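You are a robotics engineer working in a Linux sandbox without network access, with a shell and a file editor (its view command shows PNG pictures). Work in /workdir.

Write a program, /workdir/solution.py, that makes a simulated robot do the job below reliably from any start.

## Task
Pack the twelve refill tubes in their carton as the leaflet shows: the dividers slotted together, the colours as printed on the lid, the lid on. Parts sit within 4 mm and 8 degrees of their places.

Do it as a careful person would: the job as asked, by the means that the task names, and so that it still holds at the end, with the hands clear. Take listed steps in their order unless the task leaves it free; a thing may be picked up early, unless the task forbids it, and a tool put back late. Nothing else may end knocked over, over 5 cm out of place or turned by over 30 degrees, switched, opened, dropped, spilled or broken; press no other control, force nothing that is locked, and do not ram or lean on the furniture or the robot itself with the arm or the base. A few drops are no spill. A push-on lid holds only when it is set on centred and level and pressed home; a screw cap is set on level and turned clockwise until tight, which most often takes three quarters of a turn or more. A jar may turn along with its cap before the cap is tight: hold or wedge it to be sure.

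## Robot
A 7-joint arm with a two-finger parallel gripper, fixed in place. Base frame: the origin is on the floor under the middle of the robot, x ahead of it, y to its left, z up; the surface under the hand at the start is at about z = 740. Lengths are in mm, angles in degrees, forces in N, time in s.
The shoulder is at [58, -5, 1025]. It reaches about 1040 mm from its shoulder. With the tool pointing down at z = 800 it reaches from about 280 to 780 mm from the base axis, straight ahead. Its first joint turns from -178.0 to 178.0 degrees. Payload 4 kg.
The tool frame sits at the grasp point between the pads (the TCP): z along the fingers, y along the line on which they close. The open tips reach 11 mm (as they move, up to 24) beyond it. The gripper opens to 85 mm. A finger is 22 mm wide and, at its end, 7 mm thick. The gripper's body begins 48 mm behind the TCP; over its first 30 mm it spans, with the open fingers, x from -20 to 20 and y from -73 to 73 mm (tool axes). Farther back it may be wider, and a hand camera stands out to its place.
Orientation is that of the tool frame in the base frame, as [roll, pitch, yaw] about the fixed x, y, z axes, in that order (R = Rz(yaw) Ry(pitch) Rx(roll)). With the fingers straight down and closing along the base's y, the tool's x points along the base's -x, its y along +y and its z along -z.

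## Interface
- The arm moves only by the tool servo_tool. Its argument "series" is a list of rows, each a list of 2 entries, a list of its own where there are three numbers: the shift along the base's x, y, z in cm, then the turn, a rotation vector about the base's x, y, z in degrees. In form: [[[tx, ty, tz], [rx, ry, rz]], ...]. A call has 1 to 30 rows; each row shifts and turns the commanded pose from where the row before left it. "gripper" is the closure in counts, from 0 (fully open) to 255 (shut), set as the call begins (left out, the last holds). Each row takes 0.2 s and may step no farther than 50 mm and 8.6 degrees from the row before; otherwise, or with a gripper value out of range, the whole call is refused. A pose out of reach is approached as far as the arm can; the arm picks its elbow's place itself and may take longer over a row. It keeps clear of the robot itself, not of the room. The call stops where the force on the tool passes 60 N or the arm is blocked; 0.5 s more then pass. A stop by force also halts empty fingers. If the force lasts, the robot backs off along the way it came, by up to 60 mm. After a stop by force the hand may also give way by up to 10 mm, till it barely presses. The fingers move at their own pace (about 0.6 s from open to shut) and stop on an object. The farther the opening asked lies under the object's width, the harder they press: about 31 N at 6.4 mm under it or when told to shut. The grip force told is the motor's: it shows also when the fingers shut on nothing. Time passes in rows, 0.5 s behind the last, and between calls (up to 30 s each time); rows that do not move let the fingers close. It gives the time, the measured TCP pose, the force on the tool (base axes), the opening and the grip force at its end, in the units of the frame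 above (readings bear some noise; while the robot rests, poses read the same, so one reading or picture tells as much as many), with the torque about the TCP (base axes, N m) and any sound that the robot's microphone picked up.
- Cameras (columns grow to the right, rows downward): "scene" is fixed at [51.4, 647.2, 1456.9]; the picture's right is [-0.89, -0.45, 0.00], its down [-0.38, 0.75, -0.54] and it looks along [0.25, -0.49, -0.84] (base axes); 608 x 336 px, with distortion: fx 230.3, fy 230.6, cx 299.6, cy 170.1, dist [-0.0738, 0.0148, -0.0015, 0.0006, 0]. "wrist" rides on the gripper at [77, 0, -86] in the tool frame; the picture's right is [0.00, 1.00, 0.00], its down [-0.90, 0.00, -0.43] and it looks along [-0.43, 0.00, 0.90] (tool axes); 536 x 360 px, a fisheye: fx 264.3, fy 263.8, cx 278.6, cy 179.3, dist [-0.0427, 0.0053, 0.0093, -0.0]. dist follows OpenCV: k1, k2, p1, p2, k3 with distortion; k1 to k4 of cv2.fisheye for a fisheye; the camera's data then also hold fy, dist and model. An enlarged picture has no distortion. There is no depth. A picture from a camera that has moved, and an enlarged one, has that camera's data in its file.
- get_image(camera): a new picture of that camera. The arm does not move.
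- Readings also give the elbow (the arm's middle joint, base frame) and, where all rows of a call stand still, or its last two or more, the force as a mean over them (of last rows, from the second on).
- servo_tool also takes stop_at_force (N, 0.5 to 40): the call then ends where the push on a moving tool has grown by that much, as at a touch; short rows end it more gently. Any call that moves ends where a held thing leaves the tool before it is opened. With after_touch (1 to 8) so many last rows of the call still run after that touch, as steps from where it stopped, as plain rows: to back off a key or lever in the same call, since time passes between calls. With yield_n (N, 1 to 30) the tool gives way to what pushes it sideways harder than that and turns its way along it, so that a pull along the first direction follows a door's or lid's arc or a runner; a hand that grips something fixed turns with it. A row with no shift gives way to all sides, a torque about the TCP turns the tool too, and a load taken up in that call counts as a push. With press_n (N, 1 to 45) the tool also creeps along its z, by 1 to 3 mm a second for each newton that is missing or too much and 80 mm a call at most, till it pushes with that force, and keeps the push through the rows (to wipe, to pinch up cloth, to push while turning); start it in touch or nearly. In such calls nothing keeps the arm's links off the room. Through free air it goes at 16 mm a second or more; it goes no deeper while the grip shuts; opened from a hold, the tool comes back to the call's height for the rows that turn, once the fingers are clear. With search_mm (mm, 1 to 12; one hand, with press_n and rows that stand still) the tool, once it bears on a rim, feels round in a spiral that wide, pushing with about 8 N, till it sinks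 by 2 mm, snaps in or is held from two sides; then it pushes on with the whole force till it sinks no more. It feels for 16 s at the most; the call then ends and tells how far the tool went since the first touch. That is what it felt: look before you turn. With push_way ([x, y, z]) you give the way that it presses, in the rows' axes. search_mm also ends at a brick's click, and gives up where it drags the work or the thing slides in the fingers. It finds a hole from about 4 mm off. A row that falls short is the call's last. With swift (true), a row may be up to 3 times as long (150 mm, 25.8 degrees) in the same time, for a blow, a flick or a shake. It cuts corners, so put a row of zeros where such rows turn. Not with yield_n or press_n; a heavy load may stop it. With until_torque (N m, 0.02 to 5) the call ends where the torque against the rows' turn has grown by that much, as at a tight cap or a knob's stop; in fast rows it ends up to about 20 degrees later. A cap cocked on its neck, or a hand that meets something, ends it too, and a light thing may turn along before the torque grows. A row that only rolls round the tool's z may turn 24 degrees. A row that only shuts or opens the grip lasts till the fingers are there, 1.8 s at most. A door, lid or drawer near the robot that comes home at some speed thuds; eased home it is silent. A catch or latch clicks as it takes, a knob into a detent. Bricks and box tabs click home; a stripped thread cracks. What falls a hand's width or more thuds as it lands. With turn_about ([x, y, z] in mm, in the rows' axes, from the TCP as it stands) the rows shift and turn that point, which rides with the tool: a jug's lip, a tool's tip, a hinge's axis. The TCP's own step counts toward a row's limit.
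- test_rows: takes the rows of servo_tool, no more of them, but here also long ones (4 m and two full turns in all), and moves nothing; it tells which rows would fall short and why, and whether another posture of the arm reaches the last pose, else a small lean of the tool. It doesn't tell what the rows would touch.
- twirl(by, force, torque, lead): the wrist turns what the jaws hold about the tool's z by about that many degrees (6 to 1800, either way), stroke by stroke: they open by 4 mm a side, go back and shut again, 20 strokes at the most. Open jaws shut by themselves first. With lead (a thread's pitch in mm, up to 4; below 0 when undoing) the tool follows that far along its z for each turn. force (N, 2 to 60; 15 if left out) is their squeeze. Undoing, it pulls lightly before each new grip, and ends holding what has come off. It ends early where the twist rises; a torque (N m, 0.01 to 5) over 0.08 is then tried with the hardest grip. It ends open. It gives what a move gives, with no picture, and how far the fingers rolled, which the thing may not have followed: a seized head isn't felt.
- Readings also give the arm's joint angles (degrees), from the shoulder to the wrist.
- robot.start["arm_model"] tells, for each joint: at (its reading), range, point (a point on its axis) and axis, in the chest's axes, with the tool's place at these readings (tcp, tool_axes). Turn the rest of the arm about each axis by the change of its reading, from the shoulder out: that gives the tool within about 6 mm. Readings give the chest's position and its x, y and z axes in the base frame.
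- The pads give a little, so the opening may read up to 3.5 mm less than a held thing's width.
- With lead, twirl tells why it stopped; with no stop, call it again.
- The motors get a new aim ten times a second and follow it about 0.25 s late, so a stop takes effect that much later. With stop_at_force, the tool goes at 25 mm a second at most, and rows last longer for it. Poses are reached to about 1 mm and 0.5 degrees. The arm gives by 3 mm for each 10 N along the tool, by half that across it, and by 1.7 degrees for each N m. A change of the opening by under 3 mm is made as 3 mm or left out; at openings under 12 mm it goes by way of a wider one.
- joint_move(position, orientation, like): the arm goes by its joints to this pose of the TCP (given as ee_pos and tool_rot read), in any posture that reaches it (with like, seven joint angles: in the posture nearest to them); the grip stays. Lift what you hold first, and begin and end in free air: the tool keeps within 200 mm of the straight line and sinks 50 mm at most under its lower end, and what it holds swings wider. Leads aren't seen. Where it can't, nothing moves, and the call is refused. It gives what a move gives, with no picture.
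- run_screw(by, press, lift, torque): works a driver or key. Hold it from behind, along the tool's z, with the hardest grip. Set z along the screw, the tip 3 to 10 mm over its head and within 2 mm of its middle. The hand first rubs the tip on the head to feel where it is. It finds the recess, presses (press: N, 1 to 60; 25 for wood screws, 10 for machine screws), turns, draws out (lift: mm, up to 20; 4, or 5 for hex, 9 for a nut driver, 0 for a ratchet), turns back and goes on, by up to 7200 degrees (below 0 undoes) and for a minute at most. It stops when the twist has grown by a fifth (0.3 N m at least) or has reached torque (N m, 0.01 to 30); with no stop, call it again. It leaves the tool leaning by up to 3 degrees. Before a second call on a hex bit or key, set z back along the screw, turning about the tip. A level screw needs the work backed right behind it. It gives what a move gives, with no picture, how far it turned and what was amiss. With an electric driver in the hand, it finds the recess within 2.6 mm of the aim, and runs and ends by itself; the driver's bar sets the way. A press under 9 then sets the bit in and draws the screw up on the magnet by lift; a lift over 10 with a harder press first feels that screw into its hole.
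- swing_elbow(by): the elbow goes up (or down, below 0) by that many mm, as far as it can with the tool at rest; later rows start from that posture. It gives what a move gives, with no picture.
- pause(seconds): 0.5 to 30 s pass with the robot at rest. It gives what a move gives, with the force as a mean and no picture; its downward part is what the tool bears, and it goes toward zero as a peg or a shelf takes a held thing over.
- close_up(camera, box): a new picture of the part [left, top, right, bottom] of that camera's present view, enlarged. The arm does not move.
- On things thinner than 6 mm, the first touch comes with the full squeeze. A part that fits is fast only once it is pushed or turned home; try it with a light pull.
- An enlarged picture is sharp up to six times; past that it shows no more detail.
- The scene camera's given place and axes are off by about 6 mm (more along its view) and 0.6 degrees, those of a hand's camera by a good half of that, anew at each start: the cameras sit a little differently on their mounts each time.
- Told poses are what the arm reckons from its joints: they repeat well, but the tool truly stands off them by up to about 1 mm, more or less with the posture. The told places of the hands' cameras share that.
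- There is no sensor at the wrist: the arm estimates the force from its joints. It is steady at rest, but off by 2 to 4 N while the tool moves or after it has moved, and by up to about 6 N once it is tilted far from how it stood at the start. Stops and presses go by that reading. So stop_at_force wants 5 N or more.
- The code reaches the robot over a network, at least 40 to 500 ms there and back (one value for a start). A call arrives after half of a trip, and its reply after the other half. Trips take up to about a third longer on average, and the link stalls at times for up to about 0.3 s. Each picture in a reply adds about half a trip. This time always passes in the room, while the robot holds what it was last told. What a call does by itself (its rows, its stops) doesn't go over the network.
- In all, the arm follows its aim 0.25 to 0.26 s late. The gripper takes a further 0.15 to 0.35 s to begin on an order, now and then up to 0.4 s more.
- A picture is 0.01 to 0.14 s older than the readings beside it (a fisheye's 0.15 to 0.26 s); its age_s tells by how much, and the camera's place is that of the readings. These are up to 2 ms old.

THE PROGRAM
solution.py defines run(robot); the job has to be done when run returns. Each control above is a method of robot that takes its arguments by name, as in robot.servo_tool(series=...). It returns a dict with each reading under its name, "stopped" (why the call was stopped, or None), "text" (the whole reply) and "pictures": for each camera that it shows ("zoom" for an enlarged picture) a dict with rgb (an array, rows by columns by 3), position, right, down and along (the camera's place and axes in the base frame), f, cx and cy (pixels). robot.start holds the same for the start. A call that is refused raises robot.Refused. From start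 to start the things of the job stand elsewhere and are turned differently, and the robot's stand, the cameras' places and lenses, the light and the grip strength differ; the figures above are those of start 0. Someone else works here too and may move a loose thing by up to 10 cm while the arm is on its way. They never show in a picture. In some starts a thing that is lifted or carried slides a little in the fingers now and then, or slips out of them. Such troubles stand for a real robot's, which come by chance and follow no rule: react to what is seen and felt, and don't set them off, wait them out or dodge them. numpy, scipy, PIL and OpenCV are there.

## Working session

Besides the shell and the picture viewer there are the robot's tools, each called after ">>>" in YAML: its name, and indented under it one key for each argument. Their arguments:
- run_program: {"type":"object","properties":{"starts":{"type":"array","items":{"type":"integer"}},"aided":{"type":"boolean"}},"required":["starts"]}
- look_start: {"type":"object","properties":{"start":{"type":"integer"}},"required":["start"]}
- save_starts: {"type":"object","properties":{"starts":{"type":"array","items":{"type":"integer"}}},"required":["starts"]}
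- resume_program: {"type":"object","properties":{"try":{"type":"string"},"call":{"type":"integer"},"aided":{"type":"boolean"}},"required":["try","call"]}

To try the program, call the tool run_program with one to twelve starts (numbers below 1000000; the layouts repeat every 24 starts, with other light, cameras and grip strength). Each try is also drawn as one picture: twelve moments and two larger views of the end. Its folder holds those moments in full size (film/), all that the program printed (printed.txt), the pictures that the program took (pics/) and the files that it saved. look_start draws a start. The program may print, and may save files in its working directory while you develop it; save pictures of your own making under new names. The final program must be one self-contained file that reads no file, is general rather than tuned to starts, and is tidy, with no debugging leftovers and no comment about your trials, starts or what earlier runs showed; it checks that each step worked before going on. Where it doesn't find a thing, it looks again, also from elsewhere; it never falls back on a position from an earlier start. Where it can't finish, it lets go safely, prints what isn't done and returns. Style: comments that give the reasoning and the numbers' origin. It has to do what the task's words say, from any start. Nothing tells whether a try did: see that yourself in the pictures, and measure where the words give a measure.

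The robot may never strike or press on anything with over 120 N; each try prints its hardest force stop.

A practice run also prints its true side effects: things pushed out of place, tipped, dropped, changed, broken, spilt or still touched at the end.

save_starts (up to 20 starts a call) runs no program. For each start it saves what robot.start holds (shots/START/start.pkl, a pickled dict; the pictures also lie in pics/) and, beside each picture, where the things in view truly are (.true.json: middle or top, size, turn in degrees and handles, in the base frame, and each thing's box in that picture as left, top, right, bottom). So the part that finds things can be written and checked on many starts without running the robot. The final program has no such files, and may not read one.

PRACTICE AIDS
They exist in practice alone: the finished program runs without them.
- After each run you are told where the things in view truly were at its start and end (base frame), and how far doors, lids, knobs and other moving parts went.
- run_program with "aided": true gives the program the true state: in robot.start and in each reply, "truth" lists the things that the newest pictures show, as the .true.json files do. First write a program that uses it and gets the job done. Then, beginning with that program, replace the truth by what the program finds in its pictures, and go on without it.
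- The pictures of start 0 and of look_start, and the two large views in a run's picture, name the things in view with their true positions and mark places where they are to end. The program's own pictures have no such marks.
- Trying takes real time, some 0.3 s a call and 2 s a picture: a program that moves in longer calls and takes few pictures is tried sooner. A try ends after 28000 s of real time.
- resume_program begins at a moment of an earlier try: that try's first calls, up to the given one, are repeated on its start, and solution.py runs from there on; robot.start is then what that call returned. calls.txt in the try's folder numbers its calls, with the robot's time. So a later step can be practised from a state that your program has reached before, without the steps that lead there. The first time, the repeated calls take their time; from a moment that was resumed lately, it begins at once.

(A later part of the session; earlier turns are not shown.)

>>> run_program:
  starts: [1080,1081,1082,1083,1084,1085,1086,1087,1088,1089,1090,1091]

```text
start 1080: the program ran to its end; ended at 625 s after 340 calls; force stops 0; side effects: none; picture: runs/094_start1080/film.png
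truly, at the start (base frame, mm): tube carton middle [468.0, 501.0, 775.0], turned -47.0 degrees; short divider middle [149.0, 510.0, 770.0], turned 64.0 degrees; short divider middle [177.0, 496.0, 770.0], turned 64.0 degrees; short divider middle [206.0, 482.0, 770.0], turned 64.0 degrees; short divider middle [235.0, 468.0, 770.0], turned 64.0 degrees; short divider middle [264.0, 454.0, 770.0], turned 64.0 degrees; long divider middle [201.0, 640.0, 770.0], turned -45.0 degrees; red refill tube middle [595.0, 362.0, 770.0], turned 30.0 degrees; blue refill tube middle [668.0, 13.0, 770.0], turned -82.0 degrees; yellow refill tube middle [827.0, 397.0, 770.0], turned -45.0 degrees; yellow refill tube middle [441.0, 320.0, 770.0], turned -85.0 degrees; red refill tube middle [409.0, 391.0, 770.0], turned 156.0 degrees; blue refill tube middle [716.0, 138.0, 770.0], turned 23.0 degrees; blue refill tube middle [560.0, 216.0, 770.0], turned -140.0 degrees; red refill tube middle [499.0, 112.0, 770.0], turned 149.0 degrees; yellow refill tube middle [333.0, 312.0, 770.0], turned 88.0 degrees
truly, at the end (base frame, mm): tube carton middle [469.0, 502.0, 775.0], turned -47.0 degrees; tube carton lid middle [469.0, 501.0, 812.0], turned -47.0 degrees; leaflet middle [631.0, 606.0, 873.0], turned -45.0 degrees; short divider holder middle [208.0, 481.0, 752.0], turned 64.0 degrees; long divider holder middle [201.0, 640.0, 752.0], turned -45.0 degrees
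Packed.

start 1081: the program ran to its end; ended at 596 s after 338 calls; force stops 0; side effects: none; picture: runs/094_start1081/film.png
truly, at the start (base frame, mm): tube carton middle [350.0, 546.0, 775.0], turned -42.0 degrees; short divider middle [-45.0, 734.0, 770.0], turned 39.0 degrees; short divider middle [-24.0, 709.0, 770.0], turned 39.0 degrees; short divider middle [-4.0, 684.0, 770.0], turned 39.0 degrees; short divider middle [16.0, 660.0, 770.0], turned 39.0 degrees; short divider middle [37.0, 635.0, 770.0], turned 39.0 degrees; long divider middle [94.0, 766.0, 770.0], turned -43.0 degrees; red refill tube middle [357.0, 687.0, 770.0], turned -10.0 degrees; blue refill tube middle [642.0, 443.0, 770.0], turned 38.0 degrees; yellow refill tube middle [332.0, 420.0, 770.0], turned -151.0 degrees; yellow refill tube middle [534.0, 501.0, 770.0], turned 7.0 degrees; red refill tube middle [698.0, 312.0, 770.0], turned -7.0 degrees; blue refill tube middle [180.0, 541.0, 770.0], turned -157.0 degrees; blue refill tube middle [234.0, 414.0, 770.0], turned 69.0 degrees; red refill tube middle [301.0, 342.0, 770.0], turned 154.0 degrees; yellow refill tube middle [621.0, 212.0, 770.0], turned -41.0 degrees
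truly, at the end (base frame, mm): tube carton lid middle [352.0, 546.0, 812.0], turned -42.0 degrees; leaflet middle [489.0, 825.0, 873.0], turned -55.0 degrees; long divider holder middle [95.0, 767.0, 752.0], turned -43.0 degrees; short divider holder middle [-4.0, 684.0, 752.0], turned 38.0 degrees
Packed.

start 1082: the program ran to its end; ended at 689 s after 376 calls; force stops 0; side effects: none; picture: runs/094_start1082/film.png
truly, at the start (base frame, mm): tube carton middle [337.0, 457.0, 775.0], turned -153.0 degrees; short divider middle [38.0, 594.0, 770.0], turned 62.0 degrees; short divider middle [66.0, 579.0, 770.0], turned 62.0 degrees; short divider middle [94.0, 564.0, 770.0], turned 62.0 degrees; short divider middle [123.0, 549.0, 770.0], turned 62.0 degrees; short divider middle [151.0, 534.0, 770.0], turned 62.0 degrees; long divider middle [167.0, 666.0, 770.0], turned -61.0 degrees; red refill tube middle [540.0, 82.0, 770.0], turned -49.0 degrees; blue refill tube middle [642.0, 224.0, 770.0], turned 83.0 degrees; yellow refill tube middle [601.0, 10.0, 770.0], turned 14.0 degrees; yellow refill tube middle [616.0, 300.0, 770.0], turned -100.0 degrees; red refill tube middle [559.0, 151.0, 770.0], turned 19.0 degrees; blue refill tube middle [652.0, 374.0, 770.0], turned -129.0 degrees; blue refill tube middle [434.0, 294.0, 770.0], turned -87.0 degrees; red refill tube middle [373.0, 254.0, 770.0], turned -25.0 degrees; yellow refill tube middle [714.0, 303.0, 770.0], turned -60.0 degrees
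truly, at the end (base frame, mm): tube carton middle [342.0, 460.0, 775.0], turned -153.0 degrees; tube carton lid middle [342.0, 461.0, 812.0], turned -153.0 degrees; long divider holder middle [167.0, 666.0, 752.0], turned -62.0 degrees; short divider holder middle [97.0, 564.0, 752.0], turned 61.0 degrees; leaflet middle [675.0, 616.0, 873.0], turned -53.0 degrees
Packed.

start 1083: the program ran to its end; ended at 684 s after 347 calls; force stops 0; side effects: none; picture: runs/094_start1083/film.png
truly, at the start (base frame, mm): tube carton middle [251.0, 402.0, 775.0], turned 63.0 degrees; short divider middle [-56.0, 603.0, 770.0], turned 55.0 degrees; short divider middle [-30.0, 585.0, 770.0], turned 55.0 degrees; short divider middle [-3.0, 566.0, 770.0], turned 55.0 degrees; short divider middle [23.0, 548.0, 770.0], turned 55.0 degrees; short divider middle [49.0, 529.0, 770.0], turned 55.0 degrees; long divider middle [91.0, 643.0, 770.0], turned -44.0 degrees; red refill tube middle [448.0, 69.0, 770.0], turned -106.0 degrees; blue refill tube middle [523.0, 47.0, 770.0], turned 132.0 degrees; yellow refill tube middle [787.0, 273.0, 770.0], turned 77.0 degrees; yellow refill tube middle [478.0, 263.0, 770.0], turned 136.0 degrees; red refill tube middle [541.0, 235.0, 770.0], turned 176.0 degrees; blue refill tube middle [600.0, 188.0, 770.0], turned 103.0 degrees; blue refill tube middle [519.0, 415.0, 770.0], turned -3.0 degrees; red refill tube middle [527.0, -24.0, 770.0], turned 157.0 degrees; yellow refill tube middle [524.0, 306.0, 770.0], turned -54.0 degrees
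truly, at the end (base frame, mm): tube carton middle [250.0, 403.0, 775.0], turned 63.0 degrees; tube carton lid middle [250.0, 403.0, 812.0], turned -117.0 degrees; long divider holder middle [91.0, 643.0, 752.0], turned -44.0 degrees; short divider holder middle [-4.0, 566.0, 752.0], turned 55.0 degrees; leaflet middle [582.0, 607.0, 873.0], turned -49.0 degrees
Again: the yellow tube was not between the fingers
Packed.

start 1084: the program ran to its end; ended at 783 s after 342 calls; force stops 0; side effects: none; picture: runs/094_start1084/film.png
truly, at the start (base frame, mm): tube carton middle [314.0, 519.0, 775.0], turned 39.0 degrees; short divider middle [35.0, 663.0, 770.0], turned 47.0 degrees; short divider middle [59.0, 641.0, 770.0], turned 47.0 degrees; short divider middle [82.0, 620.0, 770.0], turned 47.0 degrees; short divider middle [106.0, 598.0, 770.0], turned 47.0 degrees; short divider middle [129.0, 576.0, 770.0], turned 47.0 degrees; long divider middle [133.0, 710.0, 770.0], turned -48.0 degrees; red refill tube middle [488.0, 217.0, 770.0], turned 41.0 degrees; blue refill tube middle [808.0, 395.0, 770.0], turned -51.0 degrees; yellow refill tube middle [552.0, 185.0, 770.0], turned -19.0 degrees; yellow refill tube middle [650.0, 156.0, 770.0], turned 139.0 degrees; red refill tube middle [479.0, 489.0, 770.0], turned 55.0 degrees; blue refill tube middle [452.0, 389.0, 770.0], turned -17.0 degrees; blue refill tube middle [593.0, 245.0, 770.0], turned 35.0 degrees; red refill tube middle [572.0, 389.0, 770.0], turned -78.0 degrees; yellow refill tube middle [546.0, 274.0, 770.0], turned 143.0 degrees
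truly, at the end (base frame, mm): tube carton middle [317.0, 523.0, 775.0], turned 38.0 degrees; tube carton lid middle [316.0, 523.0, 812.0], turned 38.0 degrees; short divider holder middle [81.0, 620.0, 752.0], turned 47.0 degrees; long divider holder middle [133.0, 710.0, 752.0], turned -49.0 degrees; leaflet middle [647.0, 632.0, 873.0], turned -48.0 degrees
Packed.

start 1085: the program ran to its end; ended at 707 s after 349 calls; force stops 0; side effects: none; picture: runs/094_start1085/film.png
truly, at the start (base frame, mm): tube carton middle [578.0, 160.0, 775.0], turned -83.0 degrees; short divider middle [397.0, 539.0, 770.0], turned -10.0 degrees; short divider middle [391.0, 507.0, 770.0], turned -10.0 degrees; short divider middle [385.0, 476.0, 770.0], turned -10.0 degrees; short divider middle [379.0, 445.0, 770.0], turned -10.0 degrees; short divider middle [373.0, 413.0, 770.0], turned -10.0 degrees; long divider middle [496.0, 469.0, 770.0], turned -81.0 degrees; red refill tube middle [327.0, -106.0, 770.0], turned -176.0 degrees; blue refill tube middle [513.0, -247.0, 770.0], turned 4.0 degrees; yellow refill tube middle [654.0, -257.0, 770.0], turned 115.0 degrees; yellow refill tube middle [330.0, -271.0, 770.0], turned -76.0 degrees; red refill tube middle [378.0, -48.0, 770.0], turned -41.0 degrees; blue refill tube middle [483.0, -86.0, 770.0], turned -100.0 degrees; blue refill tube middle [566.0, -150.0, 770.0], turned 49.0 degrees; red refill tube middle [371.0, -192.0, 770.0], turned 103.0 degrees; yellow refill tube middle [383.0, 157.0, 770.0], turned 157.0 degrees
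truly, at the end (base frame, mm): tube carton middle [579.0, 161.0, 775.0], turned -83.0 degrees; tube carton lid middle [579.0, 161.0, 812.0], turned -82.0 degrees; leaflet middle [788.0, 110.0, 873.0], turned -95.0 degrees; long divider holder middle [496.0, 469.0, 752.0], turned -82.0 degrees; short divider holder middle [385.0, 478.0, 752.0], turned -10.0 degrees
Packed.

start 1086: the program ran to its end; ended at 778 s after 358 calls; force stops 0; side effects: none; picture: runs/094_start1086/film.png
truly, at the start (base frame, mm): tube carton middle [232.0, 496.0, 775.0], turned -43.0 degrees; short divider middle [-74.0, 620.0, 770.0], turned 41.0 degrees; short divider middle [-53.0, 596.0, 770.0], turned 41.0 degrees; short divider middle [-32.0, 572.0, 770.0], turned 41.0 degrees; short divider middle [-11.0, 548.0, 770.0], turned 41.0 degrees; short divider middle [10.0, 524.0, 770.0], turned 41.0 degrees; long divider middle [-6.0, 697.0, 770.0], turned -43.0 degrees; red refill tube middle [553.0, 255.0, 770.0], turned 144.0 degrees; blue refill tube middle [425.0, 306.0, 770.0], turned -40.0 degrees; yellow refill tube middle [585.0, 195.0, 770.0], turned 41.0 degrees; yellow refill tube middle [428.0, 103.0, 770.0], turned 70.0 degrees; red refill tube middle [374.0, 182.0, 770.0], turned -60.0 degrees; blue refill tube middle [103.0, 452.0, 770.0], turned 135.0 degrees; blue refill tube middle [283.0, 307.0, 770.0], turned -171.0 degrees; red refill tube middle [504.0, 215.0, 770.0], turned -25.0 degrees; yellow refill tube middle [310.0, 598.0, 770.0], turned -152.0 degrees
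truly, at the end (base frame, mm): tube carton middle [233.0, 497.0, 775.0], turned -44.0 degrees; tube carton lid middle [232.0, 497.0, 812.0], turned 136.0 degrees; leaflet middle [454.0, 700.0, 873.0], turned -51.0 degrees; short divider holder middle [-31.0, 571.0, 752.0], turned 41.0 degrees; long divider holder middle [-6.0, 697.0, 752.0], turned -43.0 degrees
Again: the blue tube slipped out of the fingers
Packed.

start 1087: the program ran to its end; ended at 647 s after 363 calls; force stops 0; side effects: none; picture: runs/094_start1087/film.png
truly, at the start (base frame, mm): tube carton middle [335.0, 497.0, 775.0], turned -56.0 degrees; short divider middle [32.0, 581.0, 770.0], turned 30.0 degrees; short divider middle [48.0, 553.0, 770.0], turned 30.0 degrees; short divider middle [64.0, 526.0, 770.0], turned 30.0 degrees; short divider middle [81.0, 498.0, 770.0], turned 30.0 degrees; short divider middle [97.0, 471.0, 770.0], turned 30.0 degrees; long divider middle [66.0, 684.0, 770.0], turned -47.0 degrees; red refill tube middle [256.0, 326.0, 770.0], turned -139.0 degrees; blue refill tube middle [617.0, 234.0, 770.0], turned -178.0 degrees; yellow refill tube middle [529.0, 277.0, 770.0], turned -167.0 degrees; yellow refill tube middle [538.0, 385.0, 770.0], turned 29.0 degrees; red refill tube middle [319.0, 211.0, 770.0], turned 108.0 degrees; blue refill tube middle [607.0, 404.0, 770.0], turned -104.0 degrees; blue refill tube middle [332.0, 327.0, 770.0], turned -69.0 degrees; red refill tube middle [445.0, 118.0, 770.0], turned 34.0 degrees; yellow refill tube middle [490.0, 556.0, 770.0], turned -48.0 degrees
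truly, at the end (base frame, mm): tube carton lid middle [336.0, 499.0, 812.0], turned 125.0 degrees; leaflet middle [529.0, 734.0, 873.0], turned -46.0 degrees; short divider holder middle [64.0, 526.0, 752.0], turned 30.0 degrees; long divider holder middle [67.0, 684.0, 752.0], turned -47.0 degrees
Again: the short divider slipped out of the fingers
Packed.

start 1088: the program ran to its end; ended at 707 s after 384 calls; force stops 0; side effects: none; picture: runs/094_start1088/film.png
truly, at the start (base frame, mm): tube carton middle [406.0, 492.0, 775.0], turned -45.0 degrees; short divider middle [80.0, 635.0, 770.0], turned 19.0 degrees; short divider middle [91.0, 605.0, 770.0], turned 19.0 degrees; short divider middle [102.0, 575.0, 770.0], turned 19.0 degrees; short divider middle [112.0, 545.0, 770.0], turned 19.0 degrees; short divider middle [123.0, 515.0, 770.0], turned 19.0 degrees; long divider middle [184.0, 671.0, 770.0], turned -47.0 degrees; red refill tube middle [505.0, 546.0, 770.0], turned 155.0 degrees; blue refill tube middle [504.0, 147.0, 770.0], turned 178.0 degrees; yellow refill tube middle [307.0, 419.0, 770.0], turned -172.0 degrees; yellow refill tube middle [601.0, 75.0, 770.0], turned -77.0 degrees; red refill tube middle [259.0, 377.0, 770.0], turned 58.0 degrees; blue refill tube middle [679.0, 284.0, 770.0], turned 156.0 degrees; blue refill tube middle [438.0, 301.0, 770.0], turned -49.0 degrees; red refill tube middle [586.0, 284.0, 770.0], turned 18.0 degrees; yellow refill tube middle [532.0, 234.0, 770.0], turned 8.0 degrees
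truly, at the end (base frame, mm): tube carton middle [407.0, 494.0, 775.0], turned -45.0 degrees; tube carton lid middle [406.0, 494.0, 812.0], turned 135.0 degrees; leaflet middle [597.0, 668.0, 873.0], turned -44.0 degrees; long divider holder middle [184.0, 671.0, 752.0], turned -48.0 degrees; short divider holder middle [103.0, 570.0, 752.0], turned 19.0 degrees
Again: the red tube slipped out of the fingers
Packed.

start 1089: the program ran to its end; ended at 673 s after 347 calls; force stops 0; side effects: none; picture: runs/094_start1089/film.png
truly, at the start (base frame, mm): tube carton middle [446.0, 541.0, 775.0], turned -50.0 degrees; short divider middle [81.0, 624.0, 770.0], turned 68.0 degrees; short divider middle [110.0, 613.0, 770.0], turned 68.0 degrees; short divider middle [140.0, 601.0, 770.0], turned 68.0 degrees; short divider middle [170.0, 589.0, 770.0], turned 68.0 degrees; short divider middle [200.0, 577.0, 770.0], turned 68.0 degrees; long divider middle [204.0, 704.0, 770.0], turned -39.0 degrees; red refill tube middle [659.0, 211.0, 770.0], turned -43.0 degrees; blue refill tube middle [652.0, 322.0, 770.0], turned 125.0 degrees; yellow refill tube middle [659.0, 422.0, 770.0], turned 164.0 degrees; yellow refill tube middle [713.0, 253.0, 770.0], turned -100.0 degrees; red refill tube middle [395.0, 404.0, 770.0], turned 138.0 degrees; blue refill tube middle [308.0, 363.0, 770.0], turned -62.0 degrees; blue refill tube middle [540.0, 328.0, 770.0], turned -38.0 degrees; red refill tube middle [562.0, 130.0, 770.0], turned 16.0 degrees; yellow refill tube middle [422.0, 275.0, 770.0], turned -98.0 degrees
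truly, at the end (base frame, mm): tube carton middle [446.0, 542.0, 775.0], turned -51.0 degrees; tube carton lid middle [446.0, 542.0, 812.0], turned -51.0 degrees; leaflet middle [697.0, 717.0, 873.0], turned -40.0 degrees; long divider holder middle [205.0, 704.0, 752.0], turned -39.0 degrees; short divider holder middle [137.0, 601.0, 752.0], turned 68.0 degrees
Packed.

start 1090: the program ran to its end; ended at 621 s after 347 calls; force stops 0; side effects: none; picture: runs/094_start1090/film.png
truly, at the start (base frame, mm): tube carton middle [413.0, 473.0, 775.0], turned -105.0 degrees; short divider middle [33.0, 642.0, 770.0], turned 42.0 degrees; short divider middle [54.0, 618.0, 770.0], turned 42.0 degrees; short divider middle [76.0, 594.0, 770.0], turned 42.0 degrees; short divider middle [97.0, 571.0, 770.0], turned 42.0 degrees; short divider middle [119.0, 547.0, 770.0], turned 42.0 degrees; long divider middle [166.0, 666.0, 770.0], turned -43.0 degrees; red refill tube middle [299.0, 320.0, 770.0], turned 80.0 degrees; blue refill tube middle [709.0, 213.0, 770.0], turned 106.0 degrees; yellow refill tube middle [543.0, 216.0, 770.0], turned 20.0 degrees; yellow refill tube middle [615.0, 397.0, 770.0], turned 38.0 degrees; red refill tube middle [795.0, 380.0, 770.0], turned 4.0 degrees; blue refill tube middle [557.0, 371.0, 770.0], turned 109.0 degrees; blue refill tube middle [743.0, 72.0, 770.0], turned 174.0 degrees; red refill tube middle [603.0, 170.0, 770.0], turned -21.0 degrees; yellow refill tube middle [729.0, 291.0, 770.0], turned 77.0 degrees
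truly, at the end (base frame, mm): tube carton middle [412.0, 475.0, 775.0], turned -106.0 degrees; tube carton lid middle [411.0, 475.0, 812.0], turned 74.0 degrees; leaflet middle [684.0, 625.0, 873.0], turned -46.0 degrees; long divider holder middle [166.0, 666.0, 752.0], turned -43.0 degrees; short divider holder middle [77.0, 593.0, 752.0], turned 42.0 degrees
Packed.

start 1091: the program ran to its end; ended at 618 s after 335 calls; force stops 0; side effects: none; picture: runs/094_start1091/film.png
truly, at the start (base frame, mm): tube carton middle [359.0, 405.0, 775.0], turned -46.0 degrees; short divider middle [-40.0, 571.0, 770.0], turned 43.0 degrees; short divider middle [-18.0, 548.0, 770.0], turned 43.0 degrees; short divider middle [4.0, 525.0, 770.0], turned 43.0 degrees; short divider middle [26.0, 501.0, 770.0], turned 43.0 degrees; short divider middle [48.0, 478.0, 770.0], turned 43.0 degrees; long divider middle [62.0, 602.0, 770.0], turned -40.0 degrees; red refill tube middle [523.0, 139.0, 770.0], turned -174.0 degrees; blue refill tube middle [319.0, 210.0, 770.0], turned -31.0 degrees; yellow refill tube middle [224.0, 407.0, 770.0], turned -45.0 degrees; yellow refill tube middle [515.0, 16.0, 770.0], turned -4.0 degrees; red refill tube middle [613.0, 219.0, 770.0], turned -86.0 degrees; blue refill tube middle [274.0, 255.0, 770.0], turned 50.0 degrees; blue refill tube middle [464.0, 448.0, 770.0], turned -12.0 degrees; red refill tube middle [517.0, 238.0, 770.0], turned -114.0 degrees; yellow refill tube middle [644.0, 289.0, 770.0], turned -138.0 degrees
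truly, at the end (base frame, mm): tube carton middle [357.0, 408.0, 775.0], turned -46.0 degrees; tube carton lid middle [356.0, 408.0, 812.0], turned 133.0 degrees; leaflet middle [590.0, 569.0, 873.0], turned -50.0 degrees; long divider holder middle [62.0, 602.0, 752.0], turned -41.0 degrees; short divider holder middle [3.0, 526.0, 752.0], turned 44.0 degrees
Packed.
```

```bash
cd /workdir; python3 dev/verify.py 094 1080:469,502,-47 1081:352,546,-42 1082:342,460,-153 1083:250,403,63 1084:317,523,38 1085:579,161,-83 1086:233,497,-44 1087:336,499,-55 1088:407,494,-45 1089:446,542,-51 1090:412,475,-106 1091:357,408,-46; cmp solution.py dev/final_5.py && cmp solution.py runs/094_start1091/solution.py && echo same; cat runs/09[34]_start*/printed.txt | sort | uniq -c
```

```text
1080 BRYYBRRBYYRB BRY????BY???
1081 BRYYBRRBYYRB ?B?????R????
1082 BRYYBRRBYYRB ??????????B?
1083 BRYYBRRBYYRB ???YB????YR?
1084 BRYYBRRBYYRB ??YYBR?BYYRB
1085 BRYYBRRBYYRB BRY???RBY???
1086 BRYYBRRBYYRB ?R?????B????
1087 BRYYBRRBYYRB ?????????R??
1088 BRYYBRRBYYRB ???????B????
1089 BRYYBRRBYYRB ????B??R??RB
1090 BRYYB?RBYYRB BRY?B?RBYY??
1091 BRYYBRRBYYRB BRY???RBY???
same
      2 Again: the blue tube slipped out of the fingers
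      1 Again: the lid slipped out of the fingers
      2 Again: the long divider slipped out of the fingers
      1 Again: the red tube slipped out of the fingers
      2 Again: the short divider slipped out of the fingers
      1 Again: the yellow tube was not between the fingers
     24 Packed.
```

View /workdir/tmp/v.png

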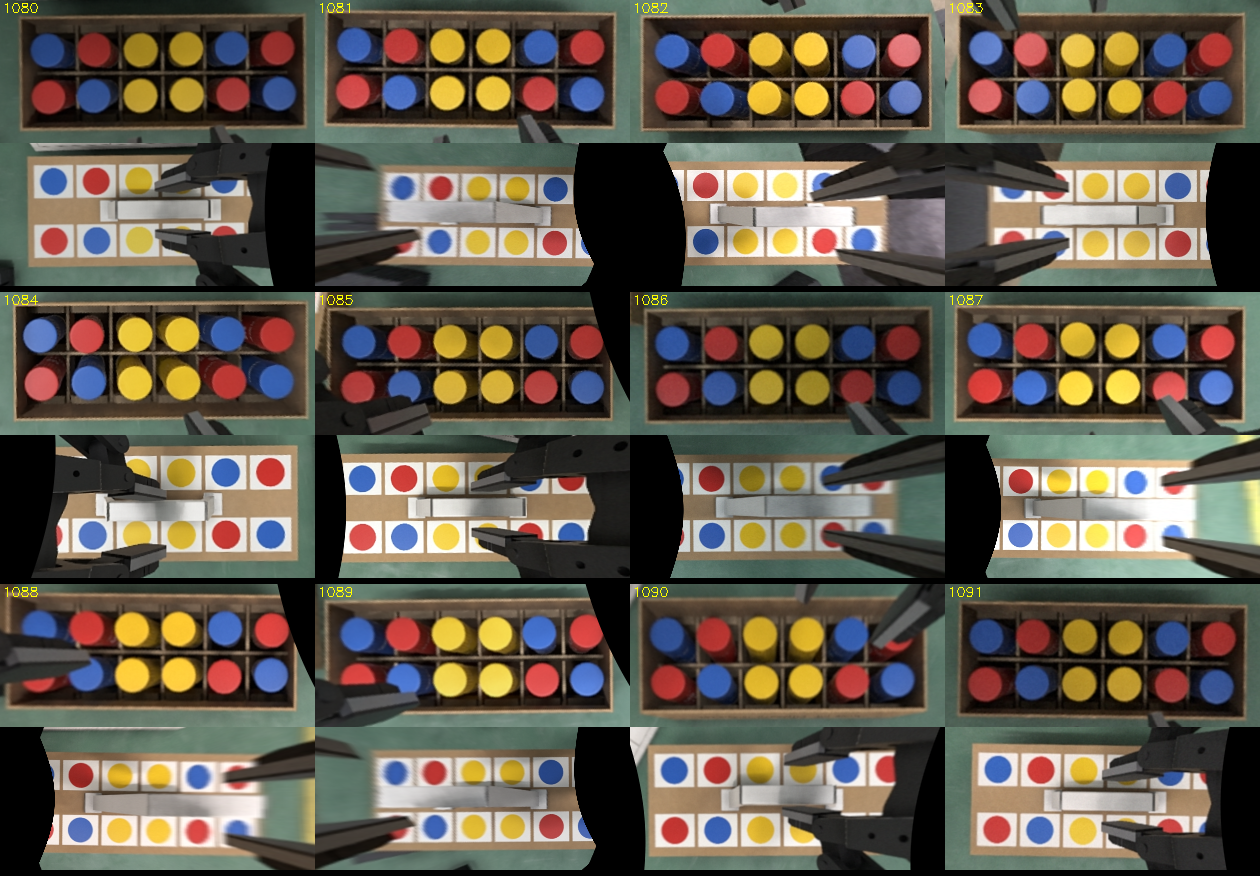

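View /workdir/runs/094_start1087/film.png

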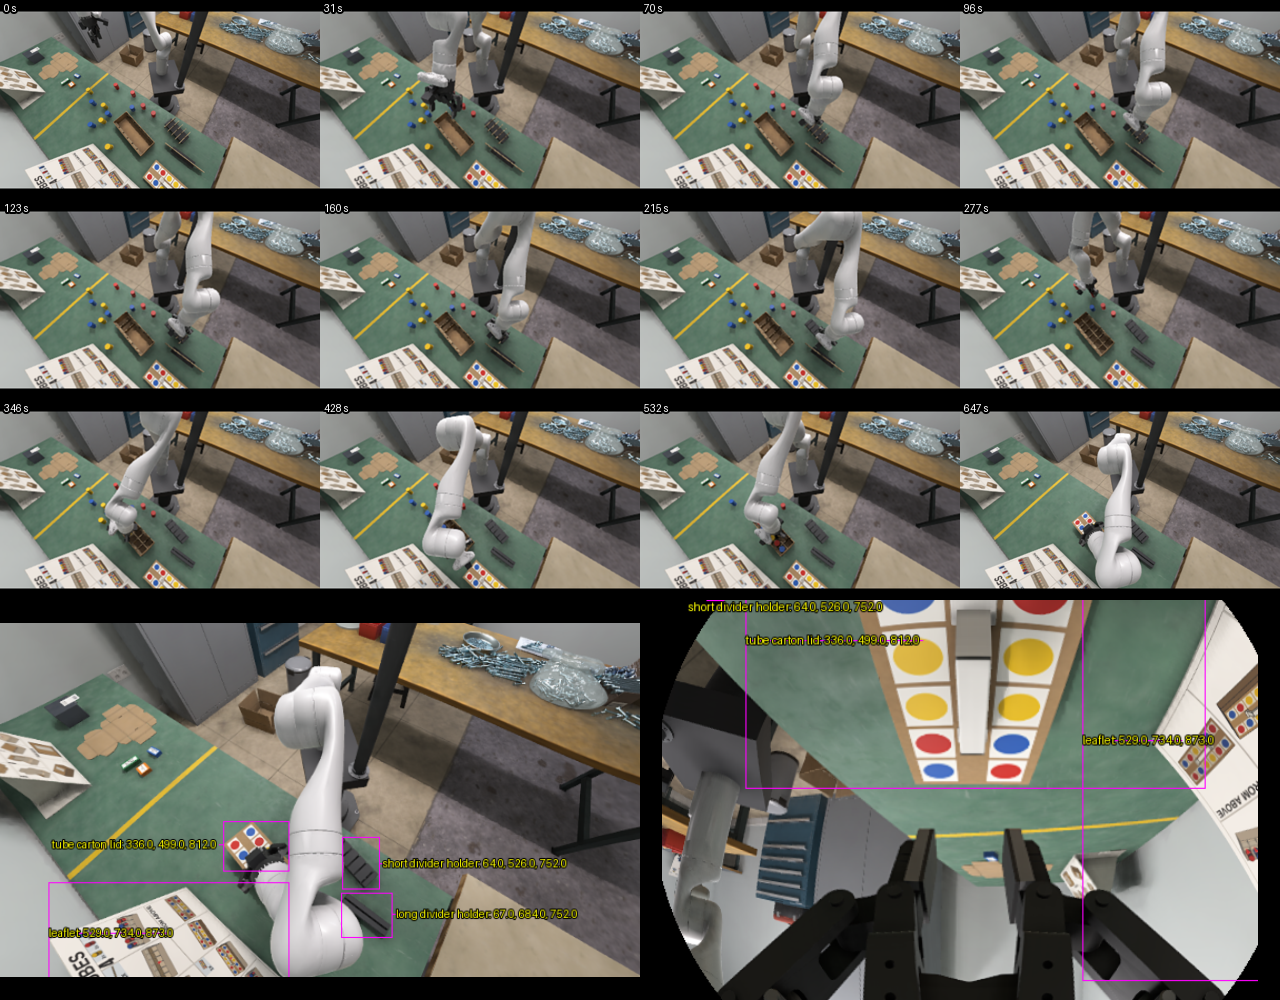

